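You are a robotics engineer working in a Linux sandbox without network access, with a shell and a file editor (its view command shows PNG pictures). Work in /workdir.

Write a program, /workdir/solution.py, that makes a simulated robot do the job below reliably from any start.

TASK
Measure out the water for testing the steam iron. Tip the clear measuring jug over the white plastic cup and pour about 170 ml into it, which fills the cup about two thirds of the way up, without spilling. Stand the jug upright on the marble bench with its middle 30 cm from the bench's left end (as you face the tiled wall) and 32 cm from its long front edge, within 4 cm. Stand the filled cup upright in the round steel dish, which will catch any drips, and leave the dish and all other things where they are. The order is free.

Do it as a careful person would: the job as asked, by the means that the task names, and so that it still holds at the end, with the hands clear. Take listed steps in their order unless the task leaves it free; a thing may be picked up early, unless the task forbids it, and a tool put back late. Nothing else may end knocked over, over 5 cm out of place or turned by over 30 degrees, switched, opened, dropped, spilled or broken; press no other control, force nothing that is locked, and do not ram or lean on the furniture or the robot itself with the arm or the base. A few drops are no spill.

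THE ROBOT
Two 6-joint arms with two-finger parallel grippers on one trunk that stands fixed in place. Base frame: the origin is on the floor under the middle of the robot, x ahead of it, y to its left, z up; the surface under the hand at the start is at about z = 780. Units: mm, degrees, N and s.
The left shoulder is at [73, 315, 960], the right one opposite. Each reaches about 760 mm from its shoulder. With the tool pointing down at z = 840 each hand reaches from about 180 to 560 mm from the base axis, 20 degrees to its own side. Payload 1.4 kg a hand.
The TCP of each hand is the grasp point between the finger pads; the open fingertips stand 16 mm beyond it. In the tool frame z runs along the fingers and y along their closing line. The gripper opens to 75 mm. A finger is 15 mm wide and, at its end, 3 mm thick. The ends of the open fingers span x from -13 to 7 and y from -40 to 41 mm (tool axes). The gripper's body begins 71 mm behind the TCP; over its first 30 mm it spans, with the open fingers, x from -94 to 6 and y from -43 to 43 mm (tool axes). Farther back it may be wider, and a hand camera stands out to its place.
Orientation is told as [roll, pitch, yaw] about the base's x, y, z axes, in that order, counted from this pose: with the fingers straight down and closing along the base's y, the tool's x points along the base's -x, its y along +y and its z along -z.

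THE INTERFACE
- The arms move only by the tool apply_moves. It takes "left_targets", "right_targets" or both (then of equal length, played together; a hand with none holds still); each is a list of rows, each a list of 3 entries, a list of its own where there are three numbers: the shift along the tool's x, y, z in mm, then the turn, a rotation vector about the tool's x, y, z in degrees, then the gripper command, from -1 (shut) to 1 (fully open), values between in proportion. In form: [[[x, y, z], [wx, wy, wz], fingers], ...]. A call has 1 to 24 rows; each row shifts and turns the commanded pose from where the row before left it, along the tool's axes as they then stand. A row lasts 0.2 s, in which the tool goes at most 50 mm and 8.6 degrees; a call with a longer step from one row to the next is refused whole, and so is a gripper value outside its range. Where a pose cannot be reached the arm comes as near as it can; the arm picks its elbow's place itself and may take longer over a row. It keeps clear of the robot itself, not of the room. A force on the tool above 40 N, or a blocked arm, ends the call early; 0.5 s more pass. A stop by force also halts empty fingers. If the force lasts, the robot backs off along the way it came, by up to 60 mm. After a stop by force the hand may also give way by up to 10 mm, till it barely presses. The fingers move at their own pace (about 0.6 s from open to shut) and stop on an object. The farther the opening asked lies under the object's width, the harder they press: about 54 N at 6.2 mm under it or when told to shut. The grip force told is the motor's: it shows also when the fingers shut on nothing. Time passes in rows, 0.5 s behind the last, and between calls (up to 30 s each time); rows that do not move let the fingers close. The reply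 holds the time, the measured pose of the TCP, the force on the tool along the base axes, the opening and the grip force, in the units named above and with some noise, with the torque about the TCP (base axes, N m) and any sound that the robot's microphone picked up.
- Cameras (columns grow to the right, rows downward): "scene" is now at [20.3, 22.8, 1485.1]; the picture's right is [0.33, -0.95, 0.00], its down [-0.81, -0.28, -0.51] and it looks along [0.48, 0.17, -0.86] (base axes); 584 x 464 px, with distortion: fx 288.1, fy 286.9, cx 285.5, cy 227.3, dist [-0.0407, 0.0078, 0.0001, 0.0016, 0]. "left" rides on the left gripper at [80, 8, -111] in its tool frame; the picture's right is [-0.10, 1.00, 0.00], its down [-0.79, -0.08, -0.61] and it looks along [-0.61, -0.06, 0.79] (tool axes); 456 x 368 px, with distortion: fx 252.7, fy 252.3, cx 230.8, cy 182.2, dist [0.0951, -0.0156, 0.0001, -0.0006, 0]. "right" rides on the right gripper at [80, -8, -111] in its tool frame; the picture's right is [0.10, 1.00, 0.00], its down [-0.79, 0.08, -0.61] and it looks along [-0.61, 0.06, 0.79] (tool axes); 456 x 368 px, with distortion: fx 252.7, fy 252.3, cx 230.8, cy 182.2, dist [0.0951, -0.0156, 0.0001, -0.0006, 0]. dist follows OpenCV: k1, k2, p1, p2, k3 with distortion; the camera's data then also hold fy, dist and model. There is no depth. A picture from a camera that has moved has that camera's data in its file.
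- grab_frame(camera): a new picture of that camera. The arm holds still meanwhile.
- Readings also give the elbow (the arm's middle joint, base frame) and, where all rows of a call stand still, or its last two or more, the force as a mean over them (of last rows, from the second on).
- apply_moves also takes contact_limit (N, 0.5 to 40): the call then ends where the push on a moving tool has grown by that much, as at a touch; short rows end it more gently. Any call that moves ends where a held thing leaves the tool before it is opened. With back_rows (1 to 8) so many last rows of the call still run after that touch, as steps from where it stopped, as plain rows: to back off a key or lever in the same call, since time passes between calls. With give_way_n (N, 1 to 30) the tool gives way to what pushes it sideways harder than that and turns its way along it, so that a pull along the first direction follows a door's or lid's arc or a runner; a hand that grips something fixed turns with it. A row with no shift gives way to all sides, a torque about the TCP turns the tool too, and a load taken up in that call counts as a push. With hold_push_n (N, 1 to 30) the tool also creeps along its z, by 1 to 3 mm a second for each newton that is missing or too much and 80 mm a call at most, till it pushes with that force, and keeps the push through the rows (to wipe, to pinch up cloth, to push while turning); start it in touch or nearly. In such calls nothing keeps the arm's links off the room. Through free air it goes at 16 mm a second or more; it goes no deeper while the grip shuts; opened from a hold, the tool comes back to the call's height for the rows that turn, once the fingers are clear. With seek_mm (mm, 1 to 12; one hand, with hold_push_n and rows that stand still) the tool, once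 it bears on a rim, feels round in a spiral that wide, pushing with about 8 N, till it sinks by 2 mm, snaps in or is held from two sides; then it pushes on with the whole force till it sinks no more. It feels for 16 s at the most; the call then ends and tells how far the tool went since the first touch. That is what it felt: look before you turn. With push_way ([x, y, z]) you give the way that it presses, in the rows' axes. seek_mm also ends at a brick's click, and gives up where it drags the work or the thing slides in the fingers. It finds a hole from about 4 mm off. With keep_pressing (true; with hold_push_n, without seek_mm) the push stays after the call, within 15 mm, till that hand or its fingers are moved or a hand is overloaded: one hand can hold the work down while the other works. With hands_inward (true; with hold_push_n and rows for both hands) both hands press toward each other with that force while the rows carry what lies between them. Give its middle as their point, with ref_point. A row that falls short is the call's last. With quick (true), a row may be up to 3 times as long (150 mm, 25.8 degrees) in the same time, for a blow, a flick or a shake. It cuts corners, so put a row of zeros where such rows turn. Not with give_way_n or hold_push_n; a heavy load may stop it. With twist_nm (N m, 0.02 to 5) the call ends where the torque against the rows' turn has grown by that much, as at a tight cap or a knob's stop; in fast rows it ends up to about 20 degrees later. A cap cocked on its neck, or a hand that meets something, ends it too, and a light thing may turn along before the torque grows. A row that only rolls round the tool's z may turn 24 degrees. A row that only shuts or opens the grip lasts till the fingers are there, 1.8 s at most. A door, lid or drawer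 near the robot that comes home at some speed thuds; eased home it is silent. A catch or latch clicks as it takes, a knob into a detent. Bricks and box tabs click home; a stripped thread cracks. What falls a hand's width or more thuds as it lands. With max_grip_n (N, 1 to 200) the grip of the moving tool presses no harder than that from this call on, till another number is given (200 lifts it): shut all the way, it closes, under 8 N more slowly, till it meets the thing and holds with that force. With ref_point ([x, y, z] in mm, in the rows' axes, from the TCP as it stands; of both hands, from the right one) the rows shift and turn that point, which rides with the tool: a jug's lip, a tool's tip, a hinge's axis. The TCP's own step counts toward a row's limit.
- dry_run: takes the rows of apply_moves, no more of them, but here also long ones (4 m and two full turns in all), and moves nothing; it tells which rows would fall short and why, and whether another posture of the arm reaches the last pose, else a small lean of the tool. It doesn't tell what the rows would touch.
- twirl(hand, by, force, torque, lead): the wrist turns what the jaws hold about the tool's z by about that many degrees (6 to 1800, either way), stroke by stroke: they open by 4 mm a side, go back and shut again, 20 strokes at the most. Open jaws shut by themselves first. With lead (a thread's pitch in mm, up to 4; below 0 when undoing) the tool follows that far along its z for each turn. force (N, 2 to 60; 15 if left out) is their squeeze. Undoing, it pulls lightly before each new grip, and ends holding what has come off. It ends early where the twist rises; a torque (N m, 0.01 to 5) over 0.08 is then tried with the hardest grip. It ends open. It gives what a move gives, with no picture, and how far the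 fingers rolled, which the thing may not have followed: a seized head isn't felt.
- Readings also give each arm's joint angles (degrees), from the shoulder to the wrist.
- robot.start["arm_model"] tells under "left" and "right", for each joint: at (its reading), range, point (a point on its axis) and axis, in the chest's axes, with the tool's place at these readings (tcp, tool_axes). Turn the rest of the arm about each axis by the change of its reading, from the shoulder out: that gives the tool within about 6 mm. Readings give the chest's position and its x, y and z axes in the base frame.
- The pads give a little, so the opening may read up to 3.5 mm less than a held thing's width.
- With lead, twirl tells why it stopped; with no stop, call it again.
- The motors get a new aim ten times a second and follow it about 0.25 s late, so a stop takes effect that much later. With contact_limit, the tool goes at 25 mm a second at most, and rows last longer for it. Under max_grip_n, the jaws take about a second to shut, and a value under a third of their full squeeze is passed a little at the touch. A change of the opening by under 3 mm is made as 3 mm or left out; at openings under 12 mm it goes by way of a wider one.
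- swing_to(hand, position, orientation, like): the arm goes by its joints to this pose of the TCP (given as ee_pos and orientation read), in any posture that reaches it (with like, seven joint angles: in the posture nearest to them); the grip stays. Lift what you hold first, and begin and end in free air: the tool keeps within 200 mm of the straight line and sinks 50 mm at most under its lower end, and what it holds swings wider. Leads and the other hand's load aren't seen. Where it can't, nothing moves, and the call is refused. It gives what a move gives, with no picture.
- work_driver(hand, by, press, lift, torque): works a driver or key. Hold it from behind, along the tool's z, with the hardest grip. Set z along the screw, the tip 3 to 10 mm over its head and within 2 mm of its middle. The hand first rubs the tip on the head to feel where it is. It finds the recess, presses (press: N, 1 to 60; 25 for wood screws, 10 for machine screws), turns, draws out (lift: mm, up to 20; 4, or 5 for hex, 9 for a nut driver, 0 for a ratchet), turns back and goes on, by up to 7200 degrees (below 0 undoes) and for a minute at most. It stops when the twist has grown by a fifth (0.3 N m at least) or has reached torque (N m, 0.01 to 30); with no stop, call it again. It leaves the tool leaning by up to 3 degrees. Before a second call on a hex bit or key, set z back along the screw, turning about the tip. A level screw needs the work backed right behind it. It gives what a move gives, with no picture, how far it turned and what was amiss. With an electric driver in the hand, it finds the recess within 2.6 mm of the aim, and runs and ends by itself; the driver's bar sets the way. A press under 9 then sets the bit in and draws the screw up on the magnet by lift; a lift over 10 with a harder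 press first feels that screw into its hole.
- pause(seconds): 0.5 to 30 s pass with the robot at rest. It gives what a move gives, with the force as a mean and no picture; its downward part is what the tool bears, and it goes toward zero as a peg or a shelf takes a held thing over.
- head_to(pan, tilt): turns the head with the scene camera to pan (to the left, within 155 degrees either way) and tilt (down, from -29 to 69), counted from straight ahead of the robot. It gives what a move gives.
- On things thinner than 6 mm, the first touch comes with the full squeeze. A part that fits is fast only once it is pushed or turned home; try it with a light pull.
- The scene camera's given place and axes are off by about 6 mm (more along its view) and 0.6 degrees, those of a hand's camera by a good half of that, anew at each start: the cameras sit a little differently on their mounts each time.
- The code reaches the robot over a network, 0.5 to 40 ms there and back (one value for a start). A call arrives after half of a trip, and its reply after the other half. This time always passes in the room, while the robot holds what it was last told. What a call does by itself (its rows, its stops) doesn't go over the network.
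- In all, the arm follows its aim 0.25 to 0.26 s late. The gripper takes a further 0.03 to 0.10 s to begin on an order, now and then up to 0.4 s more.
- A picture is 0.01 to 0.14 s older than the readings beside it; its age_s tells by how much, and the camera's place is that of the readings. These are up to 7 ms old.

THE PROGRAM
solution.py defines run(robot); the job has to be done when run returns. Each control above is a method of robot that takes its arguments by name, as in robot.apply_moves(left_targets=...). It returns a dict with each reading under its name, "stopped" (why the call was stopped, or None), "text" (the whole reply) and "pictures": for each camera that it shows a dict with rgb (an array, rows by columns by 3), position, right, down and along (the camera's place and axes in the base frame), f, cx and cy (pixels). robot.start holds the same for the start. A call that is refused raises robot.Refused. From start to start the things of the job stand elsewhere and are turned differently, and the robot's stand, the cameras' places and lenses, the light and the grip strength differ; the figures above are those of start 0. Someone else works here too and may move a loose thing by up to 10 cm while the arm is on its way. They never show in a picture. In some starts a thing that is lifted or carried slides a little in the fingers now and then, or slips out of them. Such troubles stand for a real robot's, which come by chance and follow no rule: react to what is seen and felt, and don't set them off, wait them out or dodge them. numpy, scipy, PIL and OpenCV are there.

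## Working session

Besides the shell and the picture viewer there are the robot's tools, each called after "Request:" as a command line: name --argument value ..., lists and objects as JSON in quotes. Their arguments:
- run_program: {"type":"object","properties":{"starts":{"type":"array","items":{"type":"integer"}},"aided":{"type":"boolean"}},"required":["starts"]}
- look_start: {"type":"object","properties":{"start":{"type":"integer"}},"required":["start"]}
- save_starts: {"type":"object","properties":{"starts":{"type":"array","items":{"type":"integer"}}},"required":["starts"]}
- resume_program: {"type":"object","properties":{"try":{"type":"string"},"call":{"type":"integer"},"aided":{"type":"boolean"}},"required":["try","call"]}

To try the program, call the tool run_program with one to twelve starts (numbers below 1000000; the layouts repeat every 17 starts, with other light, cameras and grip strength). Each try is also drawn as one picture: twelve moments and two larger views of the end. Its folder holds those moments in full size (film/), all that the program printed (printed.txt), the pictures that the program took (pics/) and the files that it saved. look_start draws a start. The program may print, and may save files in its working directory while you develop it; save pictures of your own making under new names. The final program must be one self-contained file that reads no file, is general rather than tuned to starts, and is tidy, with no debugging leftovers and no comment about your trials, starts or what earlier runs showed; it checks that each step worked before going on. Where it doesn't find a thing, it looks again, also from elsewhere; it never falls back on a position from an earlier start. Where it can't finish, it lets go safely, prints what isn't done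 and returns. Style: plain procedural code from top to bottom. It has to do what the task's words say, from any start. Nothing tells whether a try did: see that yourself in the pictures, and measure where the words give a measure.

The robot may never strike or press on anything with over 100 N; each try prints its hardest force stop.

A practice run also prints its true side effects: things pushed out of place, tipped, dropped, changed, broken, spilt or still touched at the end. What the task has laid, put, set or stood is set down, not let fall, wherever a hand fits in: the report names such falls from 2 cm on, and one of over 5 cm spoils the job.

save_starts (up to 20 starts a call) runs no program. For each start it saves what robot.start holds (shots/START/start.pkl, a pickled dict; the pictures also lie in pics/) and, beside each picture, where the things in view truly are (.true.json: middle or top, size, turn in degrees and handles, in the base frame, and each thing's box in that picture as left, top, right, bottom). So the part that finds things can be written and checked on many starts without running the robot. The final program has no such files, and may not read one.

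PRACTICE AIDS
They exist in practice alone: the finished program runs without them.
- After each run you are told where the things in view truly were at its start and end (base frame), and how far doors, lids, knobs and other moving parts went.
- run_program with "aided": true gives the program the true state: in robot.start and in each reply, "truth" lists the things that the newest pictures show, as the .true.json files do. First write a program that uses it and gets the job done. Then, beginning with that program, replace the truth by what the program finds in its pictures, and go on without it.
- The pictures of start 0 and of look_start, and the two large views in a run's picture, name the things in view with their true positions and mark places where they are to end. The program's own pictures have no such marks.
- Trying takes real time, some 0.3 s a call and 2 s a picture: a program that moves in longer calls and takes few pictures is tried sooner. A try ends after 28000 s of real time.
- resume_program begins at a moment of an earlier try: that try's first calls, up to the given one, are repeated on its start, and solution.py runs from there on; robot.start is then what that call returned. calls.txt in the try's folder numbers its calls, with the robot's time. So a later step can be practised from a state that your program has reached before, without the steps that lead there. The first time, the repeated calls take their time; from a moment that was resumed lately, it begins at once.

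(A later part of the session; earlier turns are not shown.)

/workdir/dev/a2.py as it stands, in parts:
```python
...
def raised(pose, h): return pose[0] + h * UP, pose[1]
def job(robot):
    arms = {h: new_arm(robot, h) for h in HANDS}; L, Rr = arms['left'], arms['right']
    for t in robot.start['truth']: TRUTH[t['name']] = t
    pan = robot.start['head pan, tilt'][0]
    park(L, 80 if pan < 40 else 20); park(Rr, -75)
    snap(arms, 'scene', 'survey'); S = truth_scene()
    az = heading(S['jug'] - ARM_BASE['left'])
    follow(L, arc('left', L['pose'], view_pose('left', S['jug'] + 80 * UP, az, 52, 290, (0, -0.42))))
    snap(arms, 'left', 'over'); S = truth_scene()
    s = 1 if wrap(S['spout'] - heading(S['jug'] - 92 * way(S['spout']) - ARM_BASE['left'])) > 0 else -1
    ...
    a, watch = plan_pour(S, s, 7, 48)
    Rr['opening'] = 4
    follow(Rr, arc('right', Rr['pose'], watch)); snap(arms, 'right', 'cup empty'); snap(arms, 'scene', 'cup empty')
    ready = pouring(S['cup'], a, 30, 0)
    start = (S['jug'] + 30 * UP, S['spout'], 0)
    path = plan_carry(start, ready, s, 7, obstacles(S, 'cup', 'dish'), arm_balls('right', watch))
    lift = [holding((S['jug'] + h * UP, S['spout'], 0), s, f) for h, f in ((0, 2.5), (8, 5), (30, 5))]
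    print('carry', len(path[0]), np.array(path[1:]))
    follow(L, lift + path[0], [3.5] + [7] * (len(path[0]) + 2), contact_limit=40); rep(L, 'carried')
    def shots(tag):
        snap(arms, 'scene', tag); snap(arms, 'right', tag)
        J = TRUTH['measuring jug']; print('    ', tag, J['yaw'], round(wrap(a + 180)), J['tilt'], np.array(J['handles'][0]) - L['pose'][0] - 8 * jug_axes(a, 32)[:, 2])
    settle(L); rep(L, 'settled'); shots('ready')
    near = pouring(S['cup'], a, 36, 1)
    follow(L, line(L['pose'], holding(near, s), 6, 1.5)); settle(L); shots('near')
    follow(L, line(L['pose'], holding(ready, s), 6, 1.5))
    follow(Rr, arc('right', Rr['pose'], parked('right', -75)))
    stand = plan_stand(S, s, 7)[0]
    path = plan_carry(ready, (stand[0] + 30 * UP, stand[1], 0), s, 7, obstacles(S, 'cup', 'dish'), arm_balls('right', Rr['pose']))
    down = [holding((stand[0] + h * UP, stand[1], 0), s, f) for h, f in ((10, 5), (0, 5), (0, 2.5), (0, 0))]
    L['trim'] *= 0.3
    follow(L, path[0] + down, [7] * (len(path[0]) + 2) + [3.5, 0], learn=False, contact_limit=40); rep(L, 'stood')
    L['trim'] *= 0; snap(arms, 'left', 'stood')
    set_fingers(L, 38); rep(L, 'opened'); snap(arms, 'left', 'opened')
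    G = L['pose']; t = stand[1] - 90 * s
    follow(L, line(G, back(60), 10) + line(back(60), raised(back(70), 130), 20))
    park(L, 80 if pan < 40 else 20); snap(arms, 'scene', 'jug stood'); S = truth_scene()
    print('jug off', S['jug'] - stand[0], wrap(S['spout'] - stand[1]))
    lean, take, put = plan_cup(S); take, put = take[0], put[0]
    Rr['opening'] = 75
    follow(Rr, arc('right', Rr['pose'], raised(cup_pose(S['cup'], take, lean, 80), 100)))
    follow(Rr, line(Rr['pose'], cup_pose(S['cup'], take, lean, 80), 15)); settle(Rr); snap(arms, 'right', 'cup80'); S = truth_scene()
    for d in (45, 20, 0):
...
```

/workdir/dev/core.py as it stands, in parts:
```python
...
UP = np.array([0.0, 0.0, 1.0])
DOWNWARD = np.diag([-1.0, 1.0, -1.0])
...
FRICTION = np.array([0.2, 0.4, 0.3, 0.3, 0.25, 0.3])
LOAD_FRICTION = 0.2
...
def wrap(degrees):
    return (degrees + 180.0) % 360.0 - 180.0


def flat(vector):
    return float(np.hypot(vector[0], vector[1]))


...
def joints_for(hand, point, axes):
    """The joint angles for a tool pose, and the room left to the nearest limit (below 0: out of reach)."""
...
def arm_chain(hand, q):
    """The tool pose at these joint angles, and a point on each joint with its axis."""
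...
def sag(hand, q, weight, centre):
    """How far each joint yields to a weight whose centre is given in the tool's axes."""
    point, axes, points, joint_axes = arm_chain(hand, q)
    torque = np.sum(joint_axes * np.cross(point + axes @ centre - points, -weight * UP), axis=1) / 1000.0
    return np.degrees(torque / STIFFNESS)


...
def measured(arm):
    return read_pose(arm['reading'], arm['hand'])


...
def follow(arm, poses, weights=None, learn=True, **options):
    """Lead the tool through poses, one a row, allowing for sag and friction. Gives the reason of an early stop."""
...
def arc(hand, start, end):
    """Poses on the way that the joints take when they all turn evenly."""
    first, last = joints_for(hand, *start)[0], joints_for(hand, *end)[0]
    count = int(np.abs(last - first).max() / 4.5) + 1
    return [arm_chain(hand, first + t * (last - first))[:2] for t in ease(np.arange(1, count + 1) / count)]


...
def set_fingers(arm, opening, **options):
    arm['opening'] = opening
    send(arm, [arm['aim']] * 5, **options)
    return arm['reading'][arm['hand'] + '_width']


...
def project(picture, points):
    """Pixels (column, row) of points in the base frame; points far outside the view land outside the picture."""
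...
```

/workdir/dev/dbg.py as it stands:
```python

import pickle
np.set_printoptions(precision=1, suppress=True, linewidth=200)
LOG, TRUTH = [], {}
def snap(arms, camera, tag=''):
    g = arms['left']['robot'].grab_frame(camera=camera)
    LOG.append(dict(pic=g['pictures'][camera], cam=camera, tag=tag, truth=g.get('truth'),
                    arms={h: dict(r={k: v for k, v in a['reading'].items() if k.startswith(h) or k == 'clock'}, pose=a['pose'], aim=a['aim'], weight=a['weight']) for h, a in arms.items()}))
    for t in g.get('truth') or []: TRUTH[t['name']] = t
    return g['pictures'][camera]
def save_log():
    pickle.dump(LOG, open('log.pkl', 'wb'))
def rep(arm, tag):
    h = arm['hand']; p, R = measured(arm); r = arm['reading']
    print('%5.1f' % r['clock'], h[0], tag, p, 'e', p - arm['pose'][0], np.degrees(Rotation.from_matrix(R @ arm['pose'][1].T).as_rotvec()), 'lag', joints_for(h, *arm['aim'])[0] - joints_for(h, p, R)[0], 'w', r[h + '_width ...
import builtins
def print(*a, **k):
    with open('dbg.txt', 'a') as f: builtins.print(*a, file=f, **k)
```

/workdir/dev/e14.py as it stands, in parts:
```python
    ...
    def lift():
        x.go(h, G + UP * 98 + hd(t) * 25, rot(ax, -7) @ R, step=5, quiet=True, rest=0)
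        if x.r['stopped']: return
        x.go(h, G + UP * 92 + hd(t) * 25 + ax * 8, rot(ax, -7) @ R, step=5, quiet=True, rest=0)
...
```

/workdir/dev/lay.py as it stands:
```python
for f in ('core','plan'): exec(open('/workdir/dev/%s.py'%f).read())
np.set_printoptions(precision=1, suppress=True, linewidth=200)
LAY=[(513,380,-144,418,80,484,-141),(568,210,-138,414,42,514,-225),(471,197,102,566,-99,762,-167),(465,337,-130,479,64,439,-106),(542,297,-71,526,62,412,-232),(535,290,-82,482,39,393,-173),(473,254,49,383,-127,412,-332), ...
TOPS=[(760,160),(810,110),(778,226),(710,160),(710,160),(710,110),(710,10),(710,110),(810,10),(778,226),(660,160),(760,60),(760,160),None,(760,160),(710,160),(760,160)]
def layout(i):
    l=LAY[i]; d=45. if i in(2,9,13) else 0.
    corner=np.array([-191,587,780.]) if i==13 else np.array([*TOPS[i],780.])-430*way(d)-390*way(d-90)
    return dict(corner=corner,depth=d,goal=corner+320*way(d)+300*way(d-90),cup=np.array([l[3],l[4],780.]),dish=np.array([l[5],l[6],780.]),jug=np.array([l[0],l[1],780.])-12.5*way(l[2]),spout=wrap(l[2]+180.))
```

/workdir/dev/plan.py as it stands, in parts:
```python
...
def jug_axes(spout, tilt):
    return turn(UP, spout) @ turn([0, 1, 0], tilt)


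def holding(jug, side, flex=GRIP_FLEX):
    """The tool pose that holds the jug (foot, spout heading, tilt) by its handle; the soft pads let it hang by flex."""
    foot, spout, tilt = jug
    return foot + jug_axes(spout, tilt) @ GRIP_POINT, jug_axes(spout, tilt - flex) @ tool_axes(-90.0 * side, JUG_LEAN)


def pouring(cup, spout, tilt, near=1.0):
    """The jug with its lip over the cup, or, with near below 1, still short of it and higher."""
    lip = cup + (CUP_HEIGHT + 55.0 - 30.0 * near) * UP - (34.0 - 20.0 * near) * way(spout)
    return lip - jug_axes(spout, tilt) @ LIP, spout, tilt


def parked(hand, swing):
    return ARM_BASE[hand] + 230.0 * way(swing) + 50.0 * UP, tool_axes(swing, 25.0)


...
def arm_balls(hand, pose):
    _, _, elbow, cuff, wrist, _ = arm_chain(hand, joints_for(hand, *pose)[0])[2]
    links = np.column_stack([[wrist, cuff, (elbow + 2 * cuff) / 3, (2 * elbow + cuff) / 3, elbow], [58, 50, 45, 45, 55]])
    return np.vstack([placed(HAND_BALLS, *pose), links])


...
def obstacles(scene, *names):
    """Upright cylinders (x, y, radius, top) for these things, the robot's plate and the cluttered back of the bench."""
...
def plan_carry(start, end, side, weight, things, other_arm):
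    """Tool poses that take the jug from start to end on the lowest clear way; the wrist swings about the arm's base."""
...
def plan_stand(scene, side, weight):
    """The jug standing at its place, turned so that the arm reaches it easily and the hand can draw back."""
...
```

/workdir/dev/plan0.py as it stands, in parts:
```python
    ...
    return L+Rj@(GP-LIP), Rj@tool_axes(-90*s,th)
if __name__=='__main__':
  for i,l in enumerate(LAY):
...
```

```bash
cd /workdir
python - <<'E'
s=open('dev/a2.py').read()
s=s.replace("def job(robot):\n","""def bear(arm, pose, weight=None, learn=True):
    hand = arm['hand']
    if weight is not None: arm['weight'] = weight
    q = joints_for(hand, *pose)[0]
    step = q - joints_for(hand, *measured(arm))[0]
    moving = np.abs(step) > 0.12
    drag = arm.setdefault('drag', np.zeros(6)); drag[moving] = np.sign(step)[moving]
    yields = sag(hand, q, arm['weight'], arm['centre'])
    arm['pose'], arm['aim'] = pose, arm_chain(hand, q - yields + arm['trim'] + drag * (FRICTION + LOAD_FRICTION * np.abs(yields)))[:2]
    t0 = arm['reading']['clock']
    arm['reading'] = arm['robot'].swing_to(hand=hand, position=arm['aim'][0].tolist(), like=arm['reading'][hand + '_joint angles'],
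        orientation=Rotation.from_matrix(arm['aim'][1] @ DOWNWARD).as_euler('xyz', degrees=True).tolist())
    err = q - joints_for(hand, *measured(arm))[0]
    if learn: arm['trim'] = np.clip(arm['trim'] + 0.5 * moving * err, -3, 3)
    print('dt %.1f' % (arm['reading']['clock'] - t0), 'step', step, 'err', err, 'e', measured(arm)[0] - pose[0], (arm['reading']['stopped'] or '')[:60])
    return arm['reading']['stopped']
def job(robot):
""")
a=s.index("    follow(L, lift + path[0]"); b=s.index("    G = L['pose']; t = stand")
s=s[:a]+"""    for p, w in zip(lift, (3.5, 7, 7)): bear(L, p, w, learn=False)
    bear(L, lift[-1])
    for p in path[0][1::3][:-1] + path[0][-1:]: bear(L, p)
    def shots(tag):
        snap(arms, 'scene', tag); snap(arms, 'right', tag)
        J = TRUTH['measuring jug']; print('    ', tag, J['yaw'], round(wrap(a + 180)), J['tilt'], np.array(J['handles'][0]) - L['pose'][0] - 8 * jug_axes(a, 32)[:, 2])
    bear(L, L['pose']); shots('ready')
    for b, n in ((32, .5), (33, 1), (33.5, 1), (34, 1), (34.5, 1), (35, 1), (35.5, 1), (36, 1)): bear(L, holding(pouring(S['cup'], a, b, n), s))
    shots('near')
    bear(L, holding(ready, s))
    follow(Rr, arc('right', Rr['pose'], parked('right', -75)))
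    stand = plan_stand(S, s, 7)[0]
    path = plan_carry(ready, (stand[0] + 30 * UP, stand[1], 0), s, 7, obstacles(S, 'cup', 'dish'), arm_balls('right', Rr['pose']))
    for p in path[0][1::3][:-1] + path[0][-1:]: bear(L, p)
    for h, f, w in ((12, 5, 7), (0, 5, 7), (0, 2.5, 3.5), (0, 0, 0)):
        L['trim'] *= w / 7
        bear(L, holding((stand[0] + h * UP, stand[1], 0), s, f), w, learn=False)
    rep(L, 'stood'); snap(arms, 'left', 'stood')
    set_fingers(L, 38); rep(L, 'opened'); snap(arms, 'left', 'opened')
"""+s[b:]
open('dev/a4.py','w').write(s)
E
cat dev/core.py dev/plan.py dev/dbg.py dev/a4.py > solution.py
```

```text
(no output)
```

Request:
run_program --starts '[19,17]' --aided true

```text
start 19: the program ran to its end; ended at 127 s after 91 calls; force stops 0; side effects: none; picture: runs/039_start19/film.png
truly, at the start (base frame, mm): measuring jug middle [471.0, 197.0, 852.0], turned 102.0 degrees; plastic cup middle [566.0, -99.0, 830.0], turned 93.0 degrees; marble bench top top [778.0, 226.0, 780.0], turned -45.0 degrees; screw dish top [762.0, -167.0, 794.0], turned -18.0 degrees; steel parts dish middle [762.0, -167.0, 801.0], turned -18.0 degrees
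truly, at the end (base frame, mm): measuring jug middle [642.0, 210.0, 852.0], turned 45.0 degrees; plastic cup middle [760.0, -166.0, 844.0], turned 85.0 degrees; marble bench top top [778.0, 226.0, 780.0], turned -45.0 degrees; screw dish top [762.0, -167.0, 794.0], turned -18.0 degrees
truly, parts that move: large fibre router front antenna turns from 4 (shut) to 95 (open) degrees: 4.4 at the start, 4.4 to 4.4 on the way, 4.4 at the end

start 17: the program ran to its end; ended at 138 s after 102 calls; force stops 0; side effects: none; picture: runs/039_start17/film.png
truly, at the start (base frame, mm): measuring jug middle [513.0, 380.0, 852.0], turned -144.0 degrees; plastic cup middle [418.0, 80.0, 830.0], turned -14.0 degrees; marble bench top top [760.0, 160.0, 780.0], turned -90.0 degrees; screw dish top [484.0, -141.0, 794.0], turned 176.0 degrees; steel parts dish middle [484.0, -141.0, 801.0], turned 176.0 degrees
truly, at the end (base frame, mm): measuring jug middle [655.0, 247.0, 852.0], turned -45.0 degrees; plastic cup middle [485.0, -138.0, 844.0], turned -42.0 degrees; marble bench top top [760.0, 160.0, 780.0], turned -90.0 degrees
truly, parts that move: large fibre router front antenna turns from 4 (shut) to 95 (open) degrees: 4.4 at the start, 4.4 to 4.4 on the way, 4.4 at the end
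```

```bash
cd /workdir; cat runs/039_start19/dbg.txt | cut -c1-170 | head -34; cat runs/039_start19/printed.txt | tail -5; grep -c . runs/039_start17/dbg.txt; grep -E "stop|jug off" runs/039_start17/dbg.txt
```

```text
 33.0 l grip [456.3 272.5 854.8] e [ 2.1 -1.5  2.8] [-1.5 -1.2  0.3] lag [-0.2  0.1 -0.6  1.5  0.2  1.3] w 9.9 
carry 12 [41.9 19.1 30.   0.  30. ]
dt 9.7 step [ 2.1  0.4 -0.6  0.4 -4.5  0.6] err [ 0.2  0.3  0.4 -0.4 -0.6  0.6] e [ 1.8 -0.1  2.6] 
dt 0.8 step [ 1.  -2.2  0.5  1.7 -2.3 -1.4] err [ 0.4  0.3  0.4 -2.5 -0.2  0.8] e [-2.7 -2.  -4.9] 
dt 0.8 step [ 0.4 -6.3 -0.6  5.1 -0.2  0.8] err [ 0.  -0.2  0.2 -3.1  0.6 -1.2] e [ -5.8  -0.3 -10.8] 
dt 0.7 step [ 0.  -0.2  0.2 -3.1  0.6 -1.2] err [ 0.1 -0.   0.1 -0.4  0.1  0.4] e [-0.4 -1.4 -1.1] 
dt 1.0 step [ -0.9   7.  -14.9   6.8  -8.7   3.7] err [ 0.4 -0.3  0.6 -2.9  0.3 -1.1] e [-3.9 -2.5 -8.8] 
dt 1.0 step [ -1.2  12.3 -26.   11.  -13.7   4. ] err [ 0.1  0.2  0.2 -1.1  0.1 -0.5] e [-1.3 -0.8 -0.2] 
dt 1.1 step [ -2.4  16.3 -33.5  17.6 -11.5   9.5] err [-0.  -0.1  0.1 -0.2  0.3 -0.1] e [-0.5 -0.3 -1.5] 
dt 0.9 step [ -4.5   8.8 -16.5   5.1   3.4  24.2] err [ 0.  -0.3 -0.2 -0.6 -0.6 -0.4] e [-0.8  2.1 -7.1] 
dt 0.8 step [ 0.  -0.3 -0.2 -0.6 -0.6 -0.4] err [ 0.  -0.2  0.2  1.4  0.4  0.8] e [ 2.  -2.7  3.7] 
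     ready 44.0 47 29 [ 5.4 -2.6 -4.3]
dt 0.8 step [-1.3 -1.2  4.4 -2.4  2.2  2.1] err [-0.1 -0.1 -0.6  0.8 -0.1 -0.4] e [ 0.3  1.2 -2.7] 
dt 0.8 step [-1.2 -0.3  2.9 -2.8  1.3  0.1] err [-0.1 -0.4  0.4  0.3 -0.2 -0.1] e [ 2.1  0.8 -0.4] 
dt 0.7 step [-0.2 -0.6  0.5  0.3  0.1  0.3] err [-0.1 -0.  -0.1 -1.5 -0.2  0.1] e [-2.5  2.4 -6.5] 
dt 0.8 step [-0.2 -0.2  0.  -1.5 -0.   0.5] err [-0.1  0.  -0.4  0.9 -0.  -0.1] e [0.8 1.  0.2] 
dt 0.7 step [-0.2 -0.2 -0.3  0.8  0.2  0.3] err [ 0.1  0.1 -0.2 -1.3 -0.2  0.1] e [-3.   1.1 -5.3] 
dt 0.8 step [-0.  -0.1 -0.1 -1.3  0.   0.5] err [ 0.   0.1  0.1  1.2 -0.   0. ] e [ 2.3 -1.2  6.8] 
dt 0.8 step [-0.1 -0.1  0.3  1.1  0.2  0.4] err [ 0.  -0.  -0.2 -1.2 -0.1 -0.2] e [-2.5  1.5 -6.3] 
dt 0.7 step [-0.1 -0.2 -0.1 -1.2  0.1  0.2] err [ 0.1 -0.2 -0.2  1.5 -0.  -0. ] e [ 1.7 -1.3  2.5] 
     near 44.0 47 36 [ 4.2 -1.9 -4. ]
dt 0.9 step [ 3.2  2.1 -8.6  9.1 -4.7 -4.4] err [-0.   0.5  0.5 -1.4  0.6  0.8] e [-2.2 -1.1  5.1] 
dt 9.4 step [ 3.4  2.7 -4.9  4.3 -6.7 -9.9] err [ 0.1 -0.1 -0.3 -0.9 -0.2  0.6] e [-3.3 -0.7 -6.8] 
dt 0.8 step [  9.5   3.1  -2.7   2.2 -14.4  -9.9] err [-1.   0.1 -0.  -0.4  0.4  0.2] e [ 0.9 10.2 -0.3] 
dt 0.9 step [ 13.2  -1.1  11.4  -4.2 -12.4   9.5] err [-1.4 -0.7 -0.2  0.9 -0.1 -1.9] e [ 1.9 17.2 -6.2] 
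dt 0.8 step [-1.4  1.1  0.8 -1.8 -0.1 -1.9] err [1.2 0.9 0.2 1.6 0.2 0.9] e [  4.  -14.1  14.9] 
dt 0.7 step [ 1.2  2.2  0.6 -0.2  0.2  0.9] err [ 1.1  0.1 -0.1  1.5 -0.7 -0.2] e [ 4.  -9.5  3.9] 
dt 0.8 step [ 0.8 -0.8  1.8 -0.1  0.3  1.6] err [ 0.6 -0.2  0.8  0.5 -0.1  1.3] e [ 3.2 -6.8  4.2] 
dt 0.7 step [ 0.3 -1.1  2.7 -1.2  0.9  3.1] err [ 0.1 -0.4  0.7  0.7  0.6  3.2] e [ 1.3 -4.   2.8] 
 70.9 l stood [697.3 270.  854.8] e [ 1.3 -4.   2.8] [-2.3  1.   0.4] lag [ 0.3 -0.8  1.   0.4  0.8  3.5] w 9.7 
 72.7 l opened [697.3 269.2 853.4] e [ 1.3 -4.8  1.4] [-2.7  1.5  1. ] lag [ 0.4 -0.9  0.8  0.8  0.4  4.4] w 37.7 
jug off [ 0.8 -6.3  0. ] -1.3084278479950626
     open cup-tcp [ 3.1 -0.3 -6.4] tilt 0 w 75.0 0.0 None
     shut cup-tcp [ 2.7  1.5 -6.3] tilt 1 w 68.5 12.4 None
44
jug off [-1.7  0.6  0. ] 14.844000375080668
```

```bash
cd /workdir
cat > dev/vis0.py <<'E'
exec(open('/workdir/dev/lay.py').read()); import pickle, glob, sys
def logs(pat):
    return [(f.split('/')[-2], pickle.load(open(f,'rb'))) for f in sorted(glob.glob('/workdir/runs/%s/log.pkl'%pat))]
def get(log, cam, tag): return next((e for e in log if e['cam']==cam and e['tag']==tag), None)
def tile(ims, cols, f='/tmp/m.png'):
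    ims=[i if i.ndim==3 else np.dstack([i]*3) for i in ims]
    H=max(i.shape[0] for i in ims); W=max(i.shape[1] for i in ims)
    ims=[np.pad(np.clip(i,0,255).astype(np.uint8),((0,H-i.shape[0]),(0,W-i.shape[1]),(0,0))) for i in ims]
    while len(ims)%cols: ims.append(ims[0]*0)
    cv2.imwrite(f,np.vstack([np.hstack(ims[i:i+cols]) for i in range(0,len(ims),cols)])[...,::-1])
E
cat > /tmp/t.py <<'E'
exec(open('/workdir/dev/vis0.py').read())
L=dict(logs('034*')); ims=[]
for run,cam,tag in (('034_start23','left','over'),('034_start23','left','pre80'),('034_start23','right','near'),('034_start21','right','near'),('034_start24','right','cup80')):
    im=get(L[run],cam,tag)['pic']['rgb'][::-1,::-1].astype(np.float32)
    lg=np.log(cv2.GaussianBlur(im,(0,0),0.8)+12)
    gx,gy=cv2.Sobel(lg,-1,1,0)/8,cv2.Sobel(lg,-1,0,1)/8
    m=(gx**2+gy**2).mean(2); g0=np.percentile(m,30)*12+0.003**2
    red=lg[...,0]-lg[...,1:].mean(2)
    ims+= [im, 255*m/(m+g0), 128-1200*(red-np.median(red[lg.mean(2)>np.percentile(lg.mean(2),60)]))]
ims=[cv2.resize(np.ascontiguousarray(i),None,fx=.8,fy=.8,interpolation=cv2.INTER_AREA) for i in ims]
tile(ims[0::3]+ims[1::3]+ims[2::3],5)
E
python /tmp/t.py
```

```text
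(no output)
```

View /tmp/m.png

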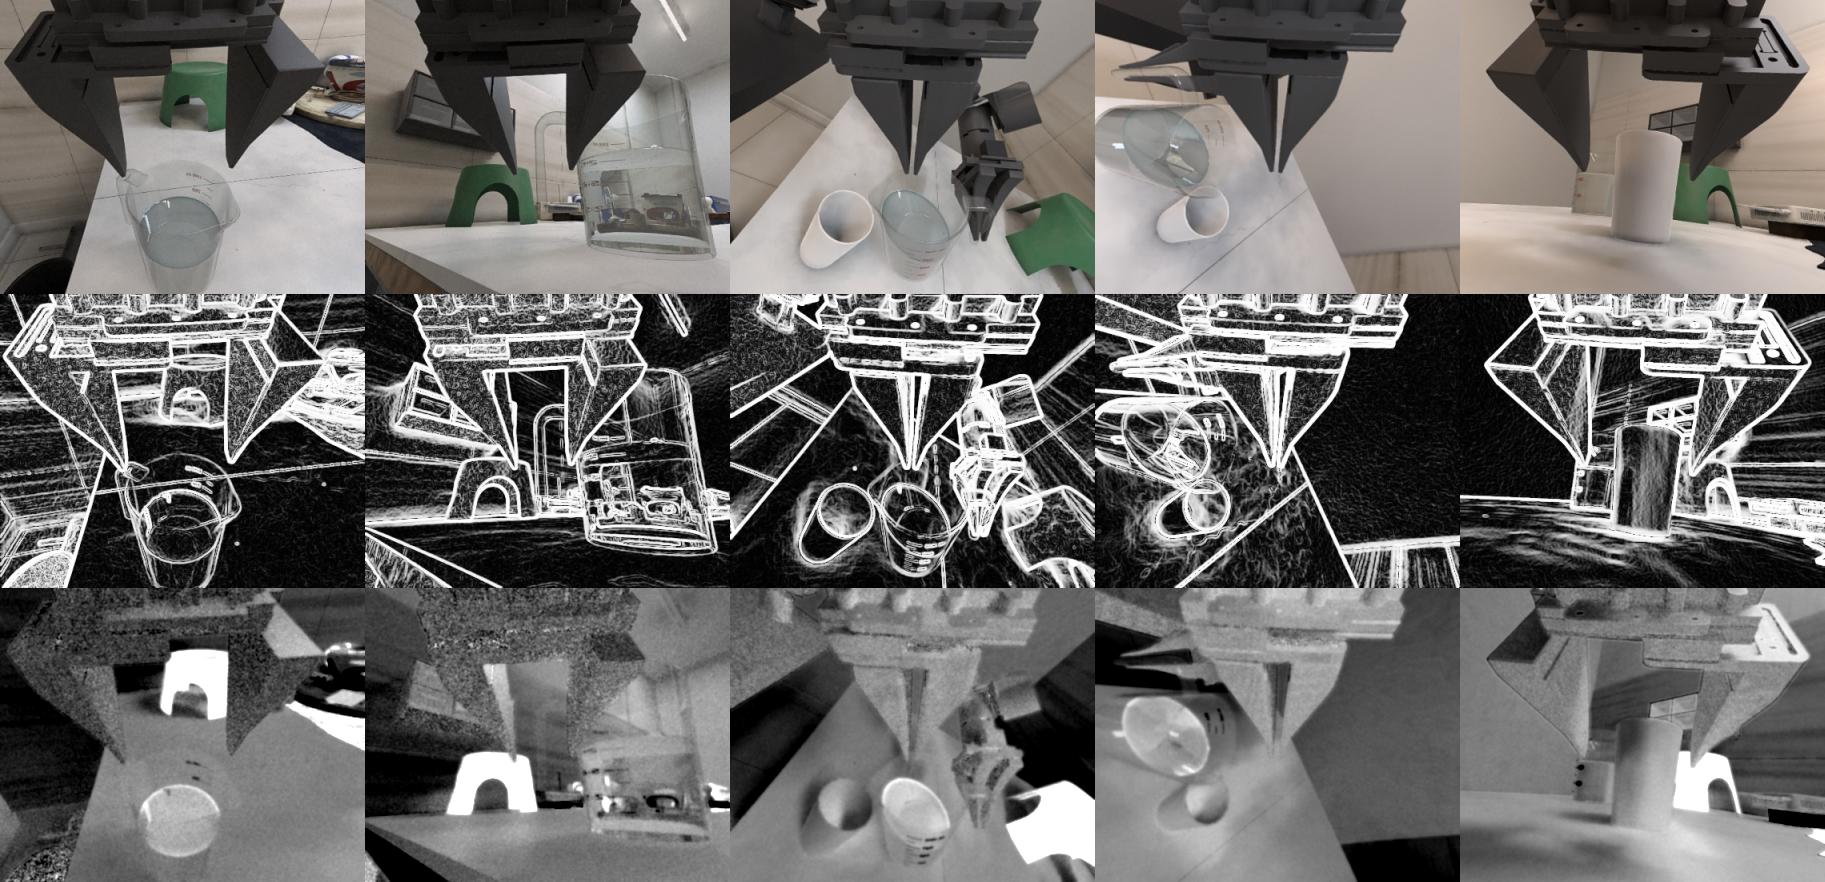

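```bash
cd /workdir; cat > dev/fit0.py <<'E'
exec(open('/workdir/dev/vis0.py').read())
def study(pic):
    logs = np.log(cv2.GaussianBlur(pic['rgb'].astype(np.float32), (0, 0), 0.7) + 12.0)
    gx, gy = cv2.Sobel(logs, -1, 1, 0) / 8, cv2.Sobel(logs, -1, 0, 1) / 8
    xx, xy, yy = (gx * gx).mean(2), (gx * gy).mean(2), (gy * gy).mean(2)
    floor = 15.0 * np.percentile(xx + yy, 25) + 0.004 ** 2
    teal = logs[..., 1:].mean(2) - logs[..., 0]
    pic['edges'] = np.dstack([yy - xx, -2 * xy]) / (xx + yy + floor)[..., None]
    pic['teal'] = teal; pic['light'] = logs.mean(2)
    return pic
def sample(im, px):
    px = np.asarray(px, np.float32)
    return cv2.remap(im, px[..., 0], px[..., 1], cv2.INTER_LINEAR)
def edge_score(pic, edges, P, T):
    a = project(pic, P); d = project(pic, P + T) - a
    e = sample(edges, a)
    return (e[..., 0] * (d[..., 0] ** 2 - d[..., 1] ** 2) + e[..., 1] * 2 * d[..., 0] * d[..., 1]) / ((d ** 2).sum(-1) + 1e-9)
def ring(r, z, n=48):
    a = np.arange(n) * 2 * np.pi / n
    return np.column_stack([r * np.cos(a), r * np.sin(a), np.full(n, z)]), np.column_stack([-np.sin(a), np.cos(a), 0 * a])
def flanks(r0, r1, h, eye, n=16):
    slope = (r1 - r0) / h; a0 = np.arctan2(eye[1], eye[0]); c = np.arccos(np.clip((r0 + slope * eye[2]) / flat(eye), -1, 1))
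    z = np.linspace(0.05 * h, 0.95 * h, n); P = []; T = []
    for a in (a0 - c, a0 + c):
        P.append(np.column_stack([(r0 + slope * z) * np.cos(a), (r0 + slope * z) * np.sin(a), z])); T.append(np.tile([slope * np.cos(a), slope * np.sin(a), 1], (n, 1)))
    return np.vstack(P), np.vstack(T)
def search(score, start, spread, rounds=12, count=200, rng=np.random.default_rng(0)):
    mean, cov = np.array(start, float), np.diag(np.square(spread)).astype(float)
    for k in range(rounds):
        X = rng.multivariate_normal(mean, cov, count); X[0] = mean
        s = score(X, k); top = X[np.argsort(-s)[:count // 8]]
        cov = 0.3 * cov + 0.7 * (top - mean).T @ (top - mean) / len(top); mean = top.mean(0)
    return mean, score(mean[None], rounds)[0]
def moved(X, P, foot, axes, mid=70):
    Rm = Rotation.from_rotvec(np.radians(X[:, 3:6])).as_matrix() @ axes
    return np.einsum('kij,nj->kni', Rm, P - [0, 0, mid]) + (foot + axes[:, 2] * mid + X[:, :3])[:, None], Rm
def draw(pic, P, sc=2, col=(255, 0, 0), im=None):
    if im is None: im = cv2.resize(pic['rgb'], None, fx=sc, fy=sc, interpolation=cv2.INTER_CUBIC)
    for u in project(pic, P): cv2.circle(im, (int(round(u[0] * sc + sc / 2 - .5)), int(round(u[1] * sc + sc / 2 - .5))), 1, col, -1)
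    return im
def true_jug(e, log):
    for ee in log[log.index(e)::-1] if False else [x for x in log[:[id(y) for y in log].index(id(e)) + 1]][::-1]:
        for t in ee['truth'] or []:
            if 'jug' in t['name']:
                sp = t['yaw'] + 180; ax = jug_axes(sp, t['tilt'])
                return np.array(t['handles'][0]) - ax @ [-93, 0, 80], sp, t['tilt']
E
cat > /tmp/t.py <<'E'
exec(open('/workdir/dev/fit0.py').read())
L=dict(logs('03[34]*')); ims=[]
for run,tag in (('033_start22','pre80'),('034_start23','over'),('034_start21','pre80')):
    e=get(L[run],'left',tag); pic=study(e['pic']); foot,sp,_=true_jug(e,L[run]); ax=jug_axes(sp,0)
    eye=ax.T@(pic['position']-foot)
    parts=[ring(48,0),ring(59,145),flanks(48,59,145,eye)]
    P=np.vstack([p[0] for p in parts]); T=np.vstack([p[1] for p in parts])
    bl=[cv2.GaussianBlur(pic['edges'],(0,0),s) for s in (3,2,1)]
    def score(X,k):
        W,Rm=moved(X,P,foot,ax); return edge_score(pic,bl[min(k//5,2)],W,np.einsum('kij,nj->kni',Rm,T)).mean(1)-0.002*((X/[10,10,10,3,3,3])**2).sum(1)
    x,s=search(score,np.zeros(6),[10,10,10,3,3,1],20,400); print(run,tag,x,s)
    W,Rm=moved(x[None],P,foot,ax); ims.append(draw(pic,W[0])[::-1,::-1][100:,:] if tag=='over' else draw(pic,W[0])[::-1,::-1][60:696,:600])
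ims[1]=ims[1][:,150:750]
tile(ims,3)
E
python /tmp/t.py
```

```text
033_start22 pre80 [-4.   2.   7.7 -1.6  1.4 -1.2] 0.3951225907340789
034_start23 over [ 8.9 -1.6  4.6  1.2 -2.5 -1.2] 0.34925395049975244
034_start21 pre80 [-4.   0.5  0.7 -4.4  0.2  1.1] 0.30700743676169023
```

View /tmp/m.png

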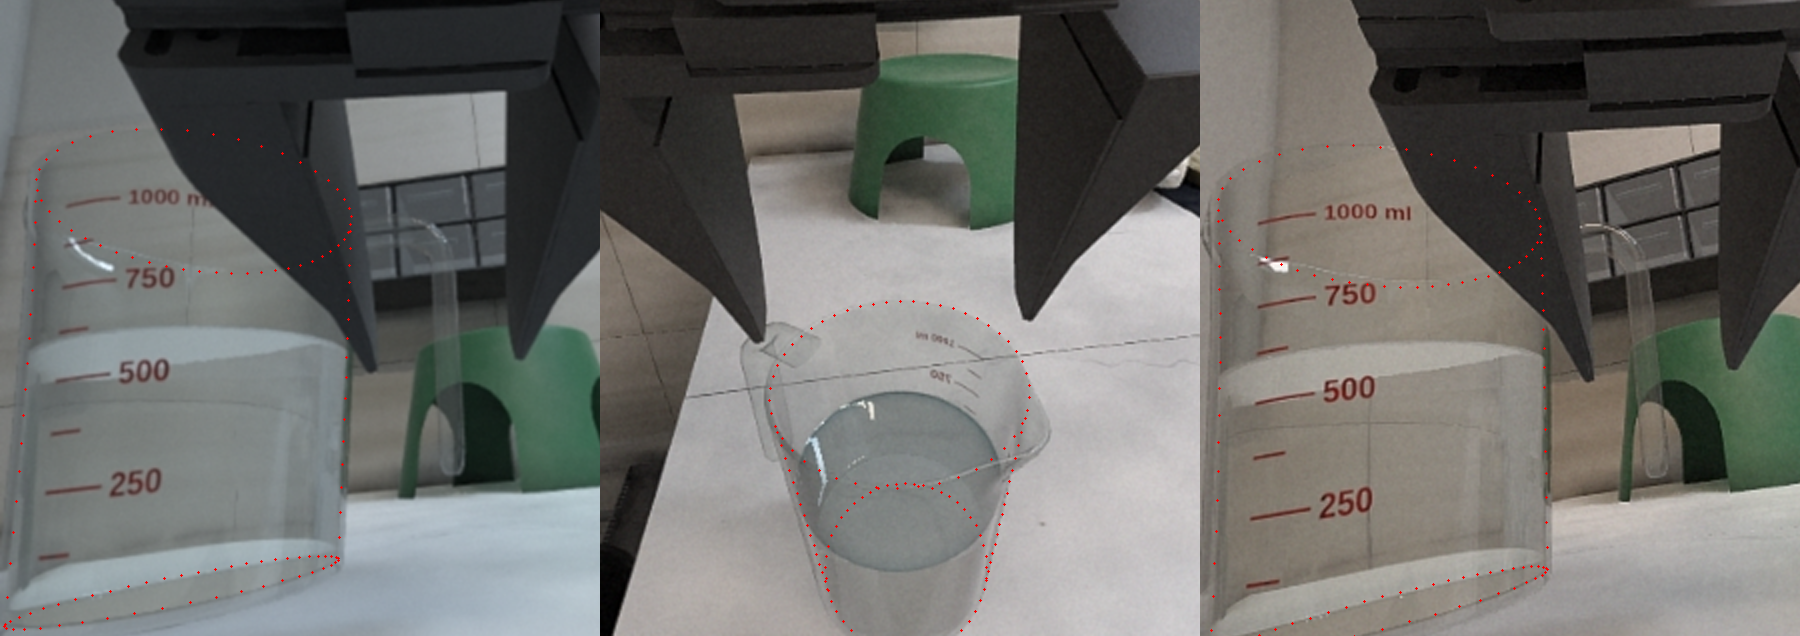

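```bash
cd /workdir; cat > dev/shape.py <<'E'
exec(open('/workdir/dev/fit0.py').read())
from scipy.optimize import minimize
L=dict(logs('03[34]*'))
items=[]
for run,log in L.items():
    for tag in ('over','pre80'):
        e=get(log,'left',tag); pic=study(e['pic']); foot,sp,_=true_jug(e,log); ax=jug_axes(sp,0)
        items.append(dict(run=run,tag=tag,pic=pic,foot=foot,ax=ax,eye=ax.T@(pic['position']-foot),x=np.array([0,0,0,0,0,0,75.]),bl=[cv2.GaussianBlur(pic['edges'],(0,0),s) for s in (3,1.8,.8)]))
SH=dict(r0=48.,r1=59.5,zf=4.,rf=46.,A=14.,W=26.,wall=1.5,ht=122.,hx=-91.,hr=16.,ex=-94.,ez=38.,a=5.,b=10.)
def curves(S,eye):
    th=np.radians(np.arange(0,360,6.)); 
    def rim(th):
        r=S['r1']+S['A']*np.exp(-(wrap(np.degrees(th))/S['W'])**2); return np.column_stack([r*np.cos(th),r*np.sin(th),145+0*th])
    parts=[(rim(th),(rim(th+.01)-rim(th))),ring(S['r0'],0.5,24),ring(S['rf'],S['zf'],24),flanks(S['r0'],S['r1'],145,eye,20)]
    k=np.radians(np.linspace(10,80,4)); 
    C=np.vstack([np.column_stack([np.linspace(-61,S['hx']+S['hr'],3),np.full(3,S['ht'])]),np.column_stack([S['hx']+S['hr']-S['hr']*np.sin(k),S['ht']-S['hr']+S['hr']*np.cos(k)]),np.linspace([S['hx'],S['ht']-S['hr']],[S['ex'],S['ez']+4],14)])
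    C=np.column_stack([C[:,0],0*C[:,0],C[:,1]]); T=np.gradient(C,axis=0); T/=np.linalg.norm(T,axis=1,keepdims=True)
    n=np.cross(T,eye-C); n/=np.linalg.norm(n,axis=1,keepdims=True); u=np.cross(T,[0,1,0]); nu=(n*u).sum(1); nv=n[:,1]
    off=((S['a']-3)*np.sign(nu))[:,None]*u+((S['b']-3)*np.sign(nv))[:,None]*[0,1,0]+3*n
    parts+=[(C+off,T),(C-off,T),(np.array([[S['ex'],0,S['ez']]]*2),np.array([[1,0,0],[1,0,0]]))]
    P=np.vstack([p[0] for p in parts]); T=np.vstack([p[1] for p in parts]); return P,T/np.linalg.norm(T,axis=1,keepdims=True)
def score(it,S,X,lev,prior=True):
    P,T=curves(S,it['eye']); W,Rm=moved(X,P,it['foot'],it['ax']); s=edge_score(it['pic'],it['bl'][lev],W,np.einsum('kij,nj->kni',Rm,T)).sum(1)
    p,t=ring(1,0,40); r=S['r0']+(S['r1']-S['r0'])*X[:,6]/145-S['wall']
    Pw=p[None]*r[:,None,None]+(X[:,6]-70)[:,None,None]*UP
    W2=np.einsum('kij,knj->kni',Rm,Pw)+(it['foot']+70*UP+X[:,:3])[:,None]
    s+=edge_score(it['pic'],it['bl'][lev],W2,np.einsum('kij,nj->kni',Rm,t)).sum(1)
    it['W']=np.vstack([W[0],W2[0]])
    return s/(len(P)+40)-0.001*((X[:,:6]/[10,10,10,3,3,3])**2).sum(1)
if __name__=='__main__':
  for rnd in range(4):
    for it in items:
        if rnd==0: it['x'],it['s']=max((search(lambda X,k:score(it,SH,X,min(k//6,2)),it['x'],[10,10,10,3,3,3,10],22,400) for _ in range(2)),key=lambda r:r[1])
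        else: it['x'],it['s']=search(lambda X,k:score(it,SH,X,2),it['x'],[1.5,1.5,1.5,.7,.7,1.5,1.5],12,200)
        Rm=Rotation.from_rotvec(np.radians(it['x'][3:6])).as_matrix()@it['ax']; it['R']=Rm; it['F']=it['foot']+70*UP+it['x'][:3]-70*Rm[:,2]; it['eye']=Rm.T@(it['pic']['position']-it['F'])
    for sweep in range(2):
      for k in SH:
        vals=SH[k]+np.linspace(-1,1,9)*(4 if rnd<2 else 1.5)*(0.4 if k in('r0','r1','wall','rf','a') else 1)
        SH[k]=vals[np.argmax([sum(score(it,dict(SH,**{k:v}),it['x'][None],1 if rnd==0 else 2)[0] for it in items) for v in vals])]
    print({k:round(float(v),1) for k,v in SH.items()},np.mean([it['s'] for it in items]),flush=True)
  for it in items: print(it['run'],it['tag'],it['x'],'%.2f'%it['s'])
  pickle.dump((SH,[{k:v for k,v in it.items() if k!='bl'} for it in items]),open('/tmp/shape.pkl','wb'))
E
time python dev/shape.py
```

```text
{'r0': 47.2, 'r1': 59.1, 'zf': 1.0, 'rf': 47.2, 'A': 11.0, 'W': 18.0, 'wall': 1.1, 'ht': 123.0, 'hx': -93.0, 'hr': 16.0, 'ex': -92.0, 'ez': 46.0, 'a': 4.6, 'b': 10.0} 0.39213031695838924
{'r0': 47.2, 'r1': 59.1, 'zf': 1.0, 'rf': 47.2, 'A': 11.0, 'W': 18.0, 'wall': 1.1, 'ht': 124.0, 'hx': -93.0, 'hr': 17.0, 'ex': -92.0, 'ez': 47.0, 'a': 4.6, 'b': 10.0} 0.4314434257707552
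{'r0': 47.2, 'r1': 59.1, 'zf': 0.6, 'rf': 47.2, 'A': 11.4, 'W': 17.2, 'wall': 1.1, 'ht': 124.8, 'hx': -93.0, 'hr': 17.4, 'ex': -92.0, 'ez': 47.0, 'a': 4.6, 'b': 10.0} 0.43255546709883225
{'r0': 47.4, 'r1': 59.0, 'zf': 0.6, 'rf': 47.4, 'A': 12.1, 'W': 16.5, 'wall': 1.1, 'ht': 125.1, 'hx': -93.4, 'hr': 17.4, 'ex': -91.6, 'ez': 47.0, 'a': 4.6, 'b': 10.0} 0.43563787368705853
033_start22 over [ 0.7  1.1  7.5  0.8 -1.  -2.5 81.8] 0.43
033_start22 pre80 [-7.4 -2.   4.7  0.3 -1.2 -0.2 80.9] 0.41
034_start17 over [ 7.2 -9.5  6.1 -2.3 -1.4  5.3 81.1] 0.45
034_start17 pre80 [16.3  3.4 19.8 -3.2 -1.1 -0.8 78.9] 0.44
034_start18 over [20.3 -7.1 14.6 -2.  -5.1  4.4 81.9] 0.58
034_start18 pre80 [-8.8 -1.1 27.6  1.4 -2.5 -6.  82.1] 0.48
034_start19 over [-3.4  1.8  0.4  0.3  1.3 -2.4 83.4] 0.58
034_start19 pre80 [ 7.3  3.2 10.4 -3.2 -1.5  0.6 73.7] 0.40
034_start20 over [ 8.9  0.8 10.9 -1.  -3.8  4.1 82. ] 0.46
034_start20 pre80 [ 2.4  6.8 17.9  1.8 -2.2  3.2 76.3] 0.42
034_start21 over [ 0.4  4.2  2.   1.4 -1.1  0.  80.6] 0.38
034_start21 pre80 [-8.8 -5.2 -1.3 -1.9 -1.2 -8.2 79.7] 0.35
034_start23 over [ 6.3  0.   6.6  0.9 -2.1 -1.7 82.8] 0.40
034_start23 pre80 [-0.7  3.3  3.9  1.  -3.1  4.2 74.3] 0.38
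034_start24 over [10.1 -0.6  5.9  0.2 -2.6 -0.8 80.2] 0.48
034_start24 pre80 [-2.5 -1.3 11.8 -1.3 -3.6 -3.2 78.6] 0.42
034_start25 over [ 4.6 -0.9  9.5  2.1 -3.4 -1.3 82.2] 0.44
034_start25 pre80 [ 6.5 -7.  19.9  1.7 -4.  -1.3 75.8] 0.36
real	0m59.996s
user	0m55.532s
sys	0m4.568s
```

```bash
cd /workdir; cat > /tmp/t.py <<'E'
exec(open('/workdir/dev/fit0.py').read())
SH,items=pickle.load(open('/tmp/shape.pkl','rb'))
def back(it,P): return sample(it['pic']['rgb'],project(it['pic'],P@it['R'].T+it['F']))
ims=[]
def grid(im,step,x0,y0,sc):
    im=np.ascontiguousarray(im)
    for v in range(-200,200,step):
        x=int((v-x0)*sc); y=int((y0-v)*sc)
        if 0<=x<im.shape[1]: im[-8:,x]=255; cv2.putText(im,str(v),(x-8,im.shape[0]-10),0,.3,(255,255,0))
        if 0<=y<im.shape[0]: im[y,:8]=255; cv2.putText(im,str(v),(9,y+3),0,.3,(255,255,0))
    return im
sc=3
for i in (1,5,15):
    it=items[i]; A,Z=np.meshgrid(np.arange(40,140,1/sc),np.arange(150,-5,-1/sc)); r=47.4+11.6*Z/145
    ims.append(grid(back(it,np.dstack([r*np.cos(np.radians(A)),r*np.sin(np.radians(A)),Z])),10,40,150,sc) if False else grid(back(it,np.dstack([r*np.cos(np.radians(A-180)),r*np.sin(np.radians(A-180)),Z])),10,-140,150,sc))
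for i in (5,13):
    it=items[i]; X,Z=np.meshgrid(np.arange(-115,-40,1/sc),np.arange(150,-5,-1/sc)); ims.append(grid(back(it,np.dstack([X,0*X,Z])),10,-115,150,sc))
tile(ims,5,'/tmp/a.png'); ims=[]
for i in (4,6,12):
    it=items[i]; X,Y=np.meshgrid(np.arange(-70,90,1/sc),np.arange(70,-70,-1/sc)); im=back(it,np.dstack([X,Y,145+0*X])).astype(float); im=(im-np.median(im))*2.5+150
    ims.append(grid(np.clip(im,0,255).astype(np.uint8),10,-70,70,sc))
tile(ims,3,'/tmp/b.png'); tile([cv2.imread('/tmp/a.png')[...,::-1],cv2.imread('/tmp/b.png')[...,::-1]],1)
E
python /tmp/t.py
```

```text
(no output)
```

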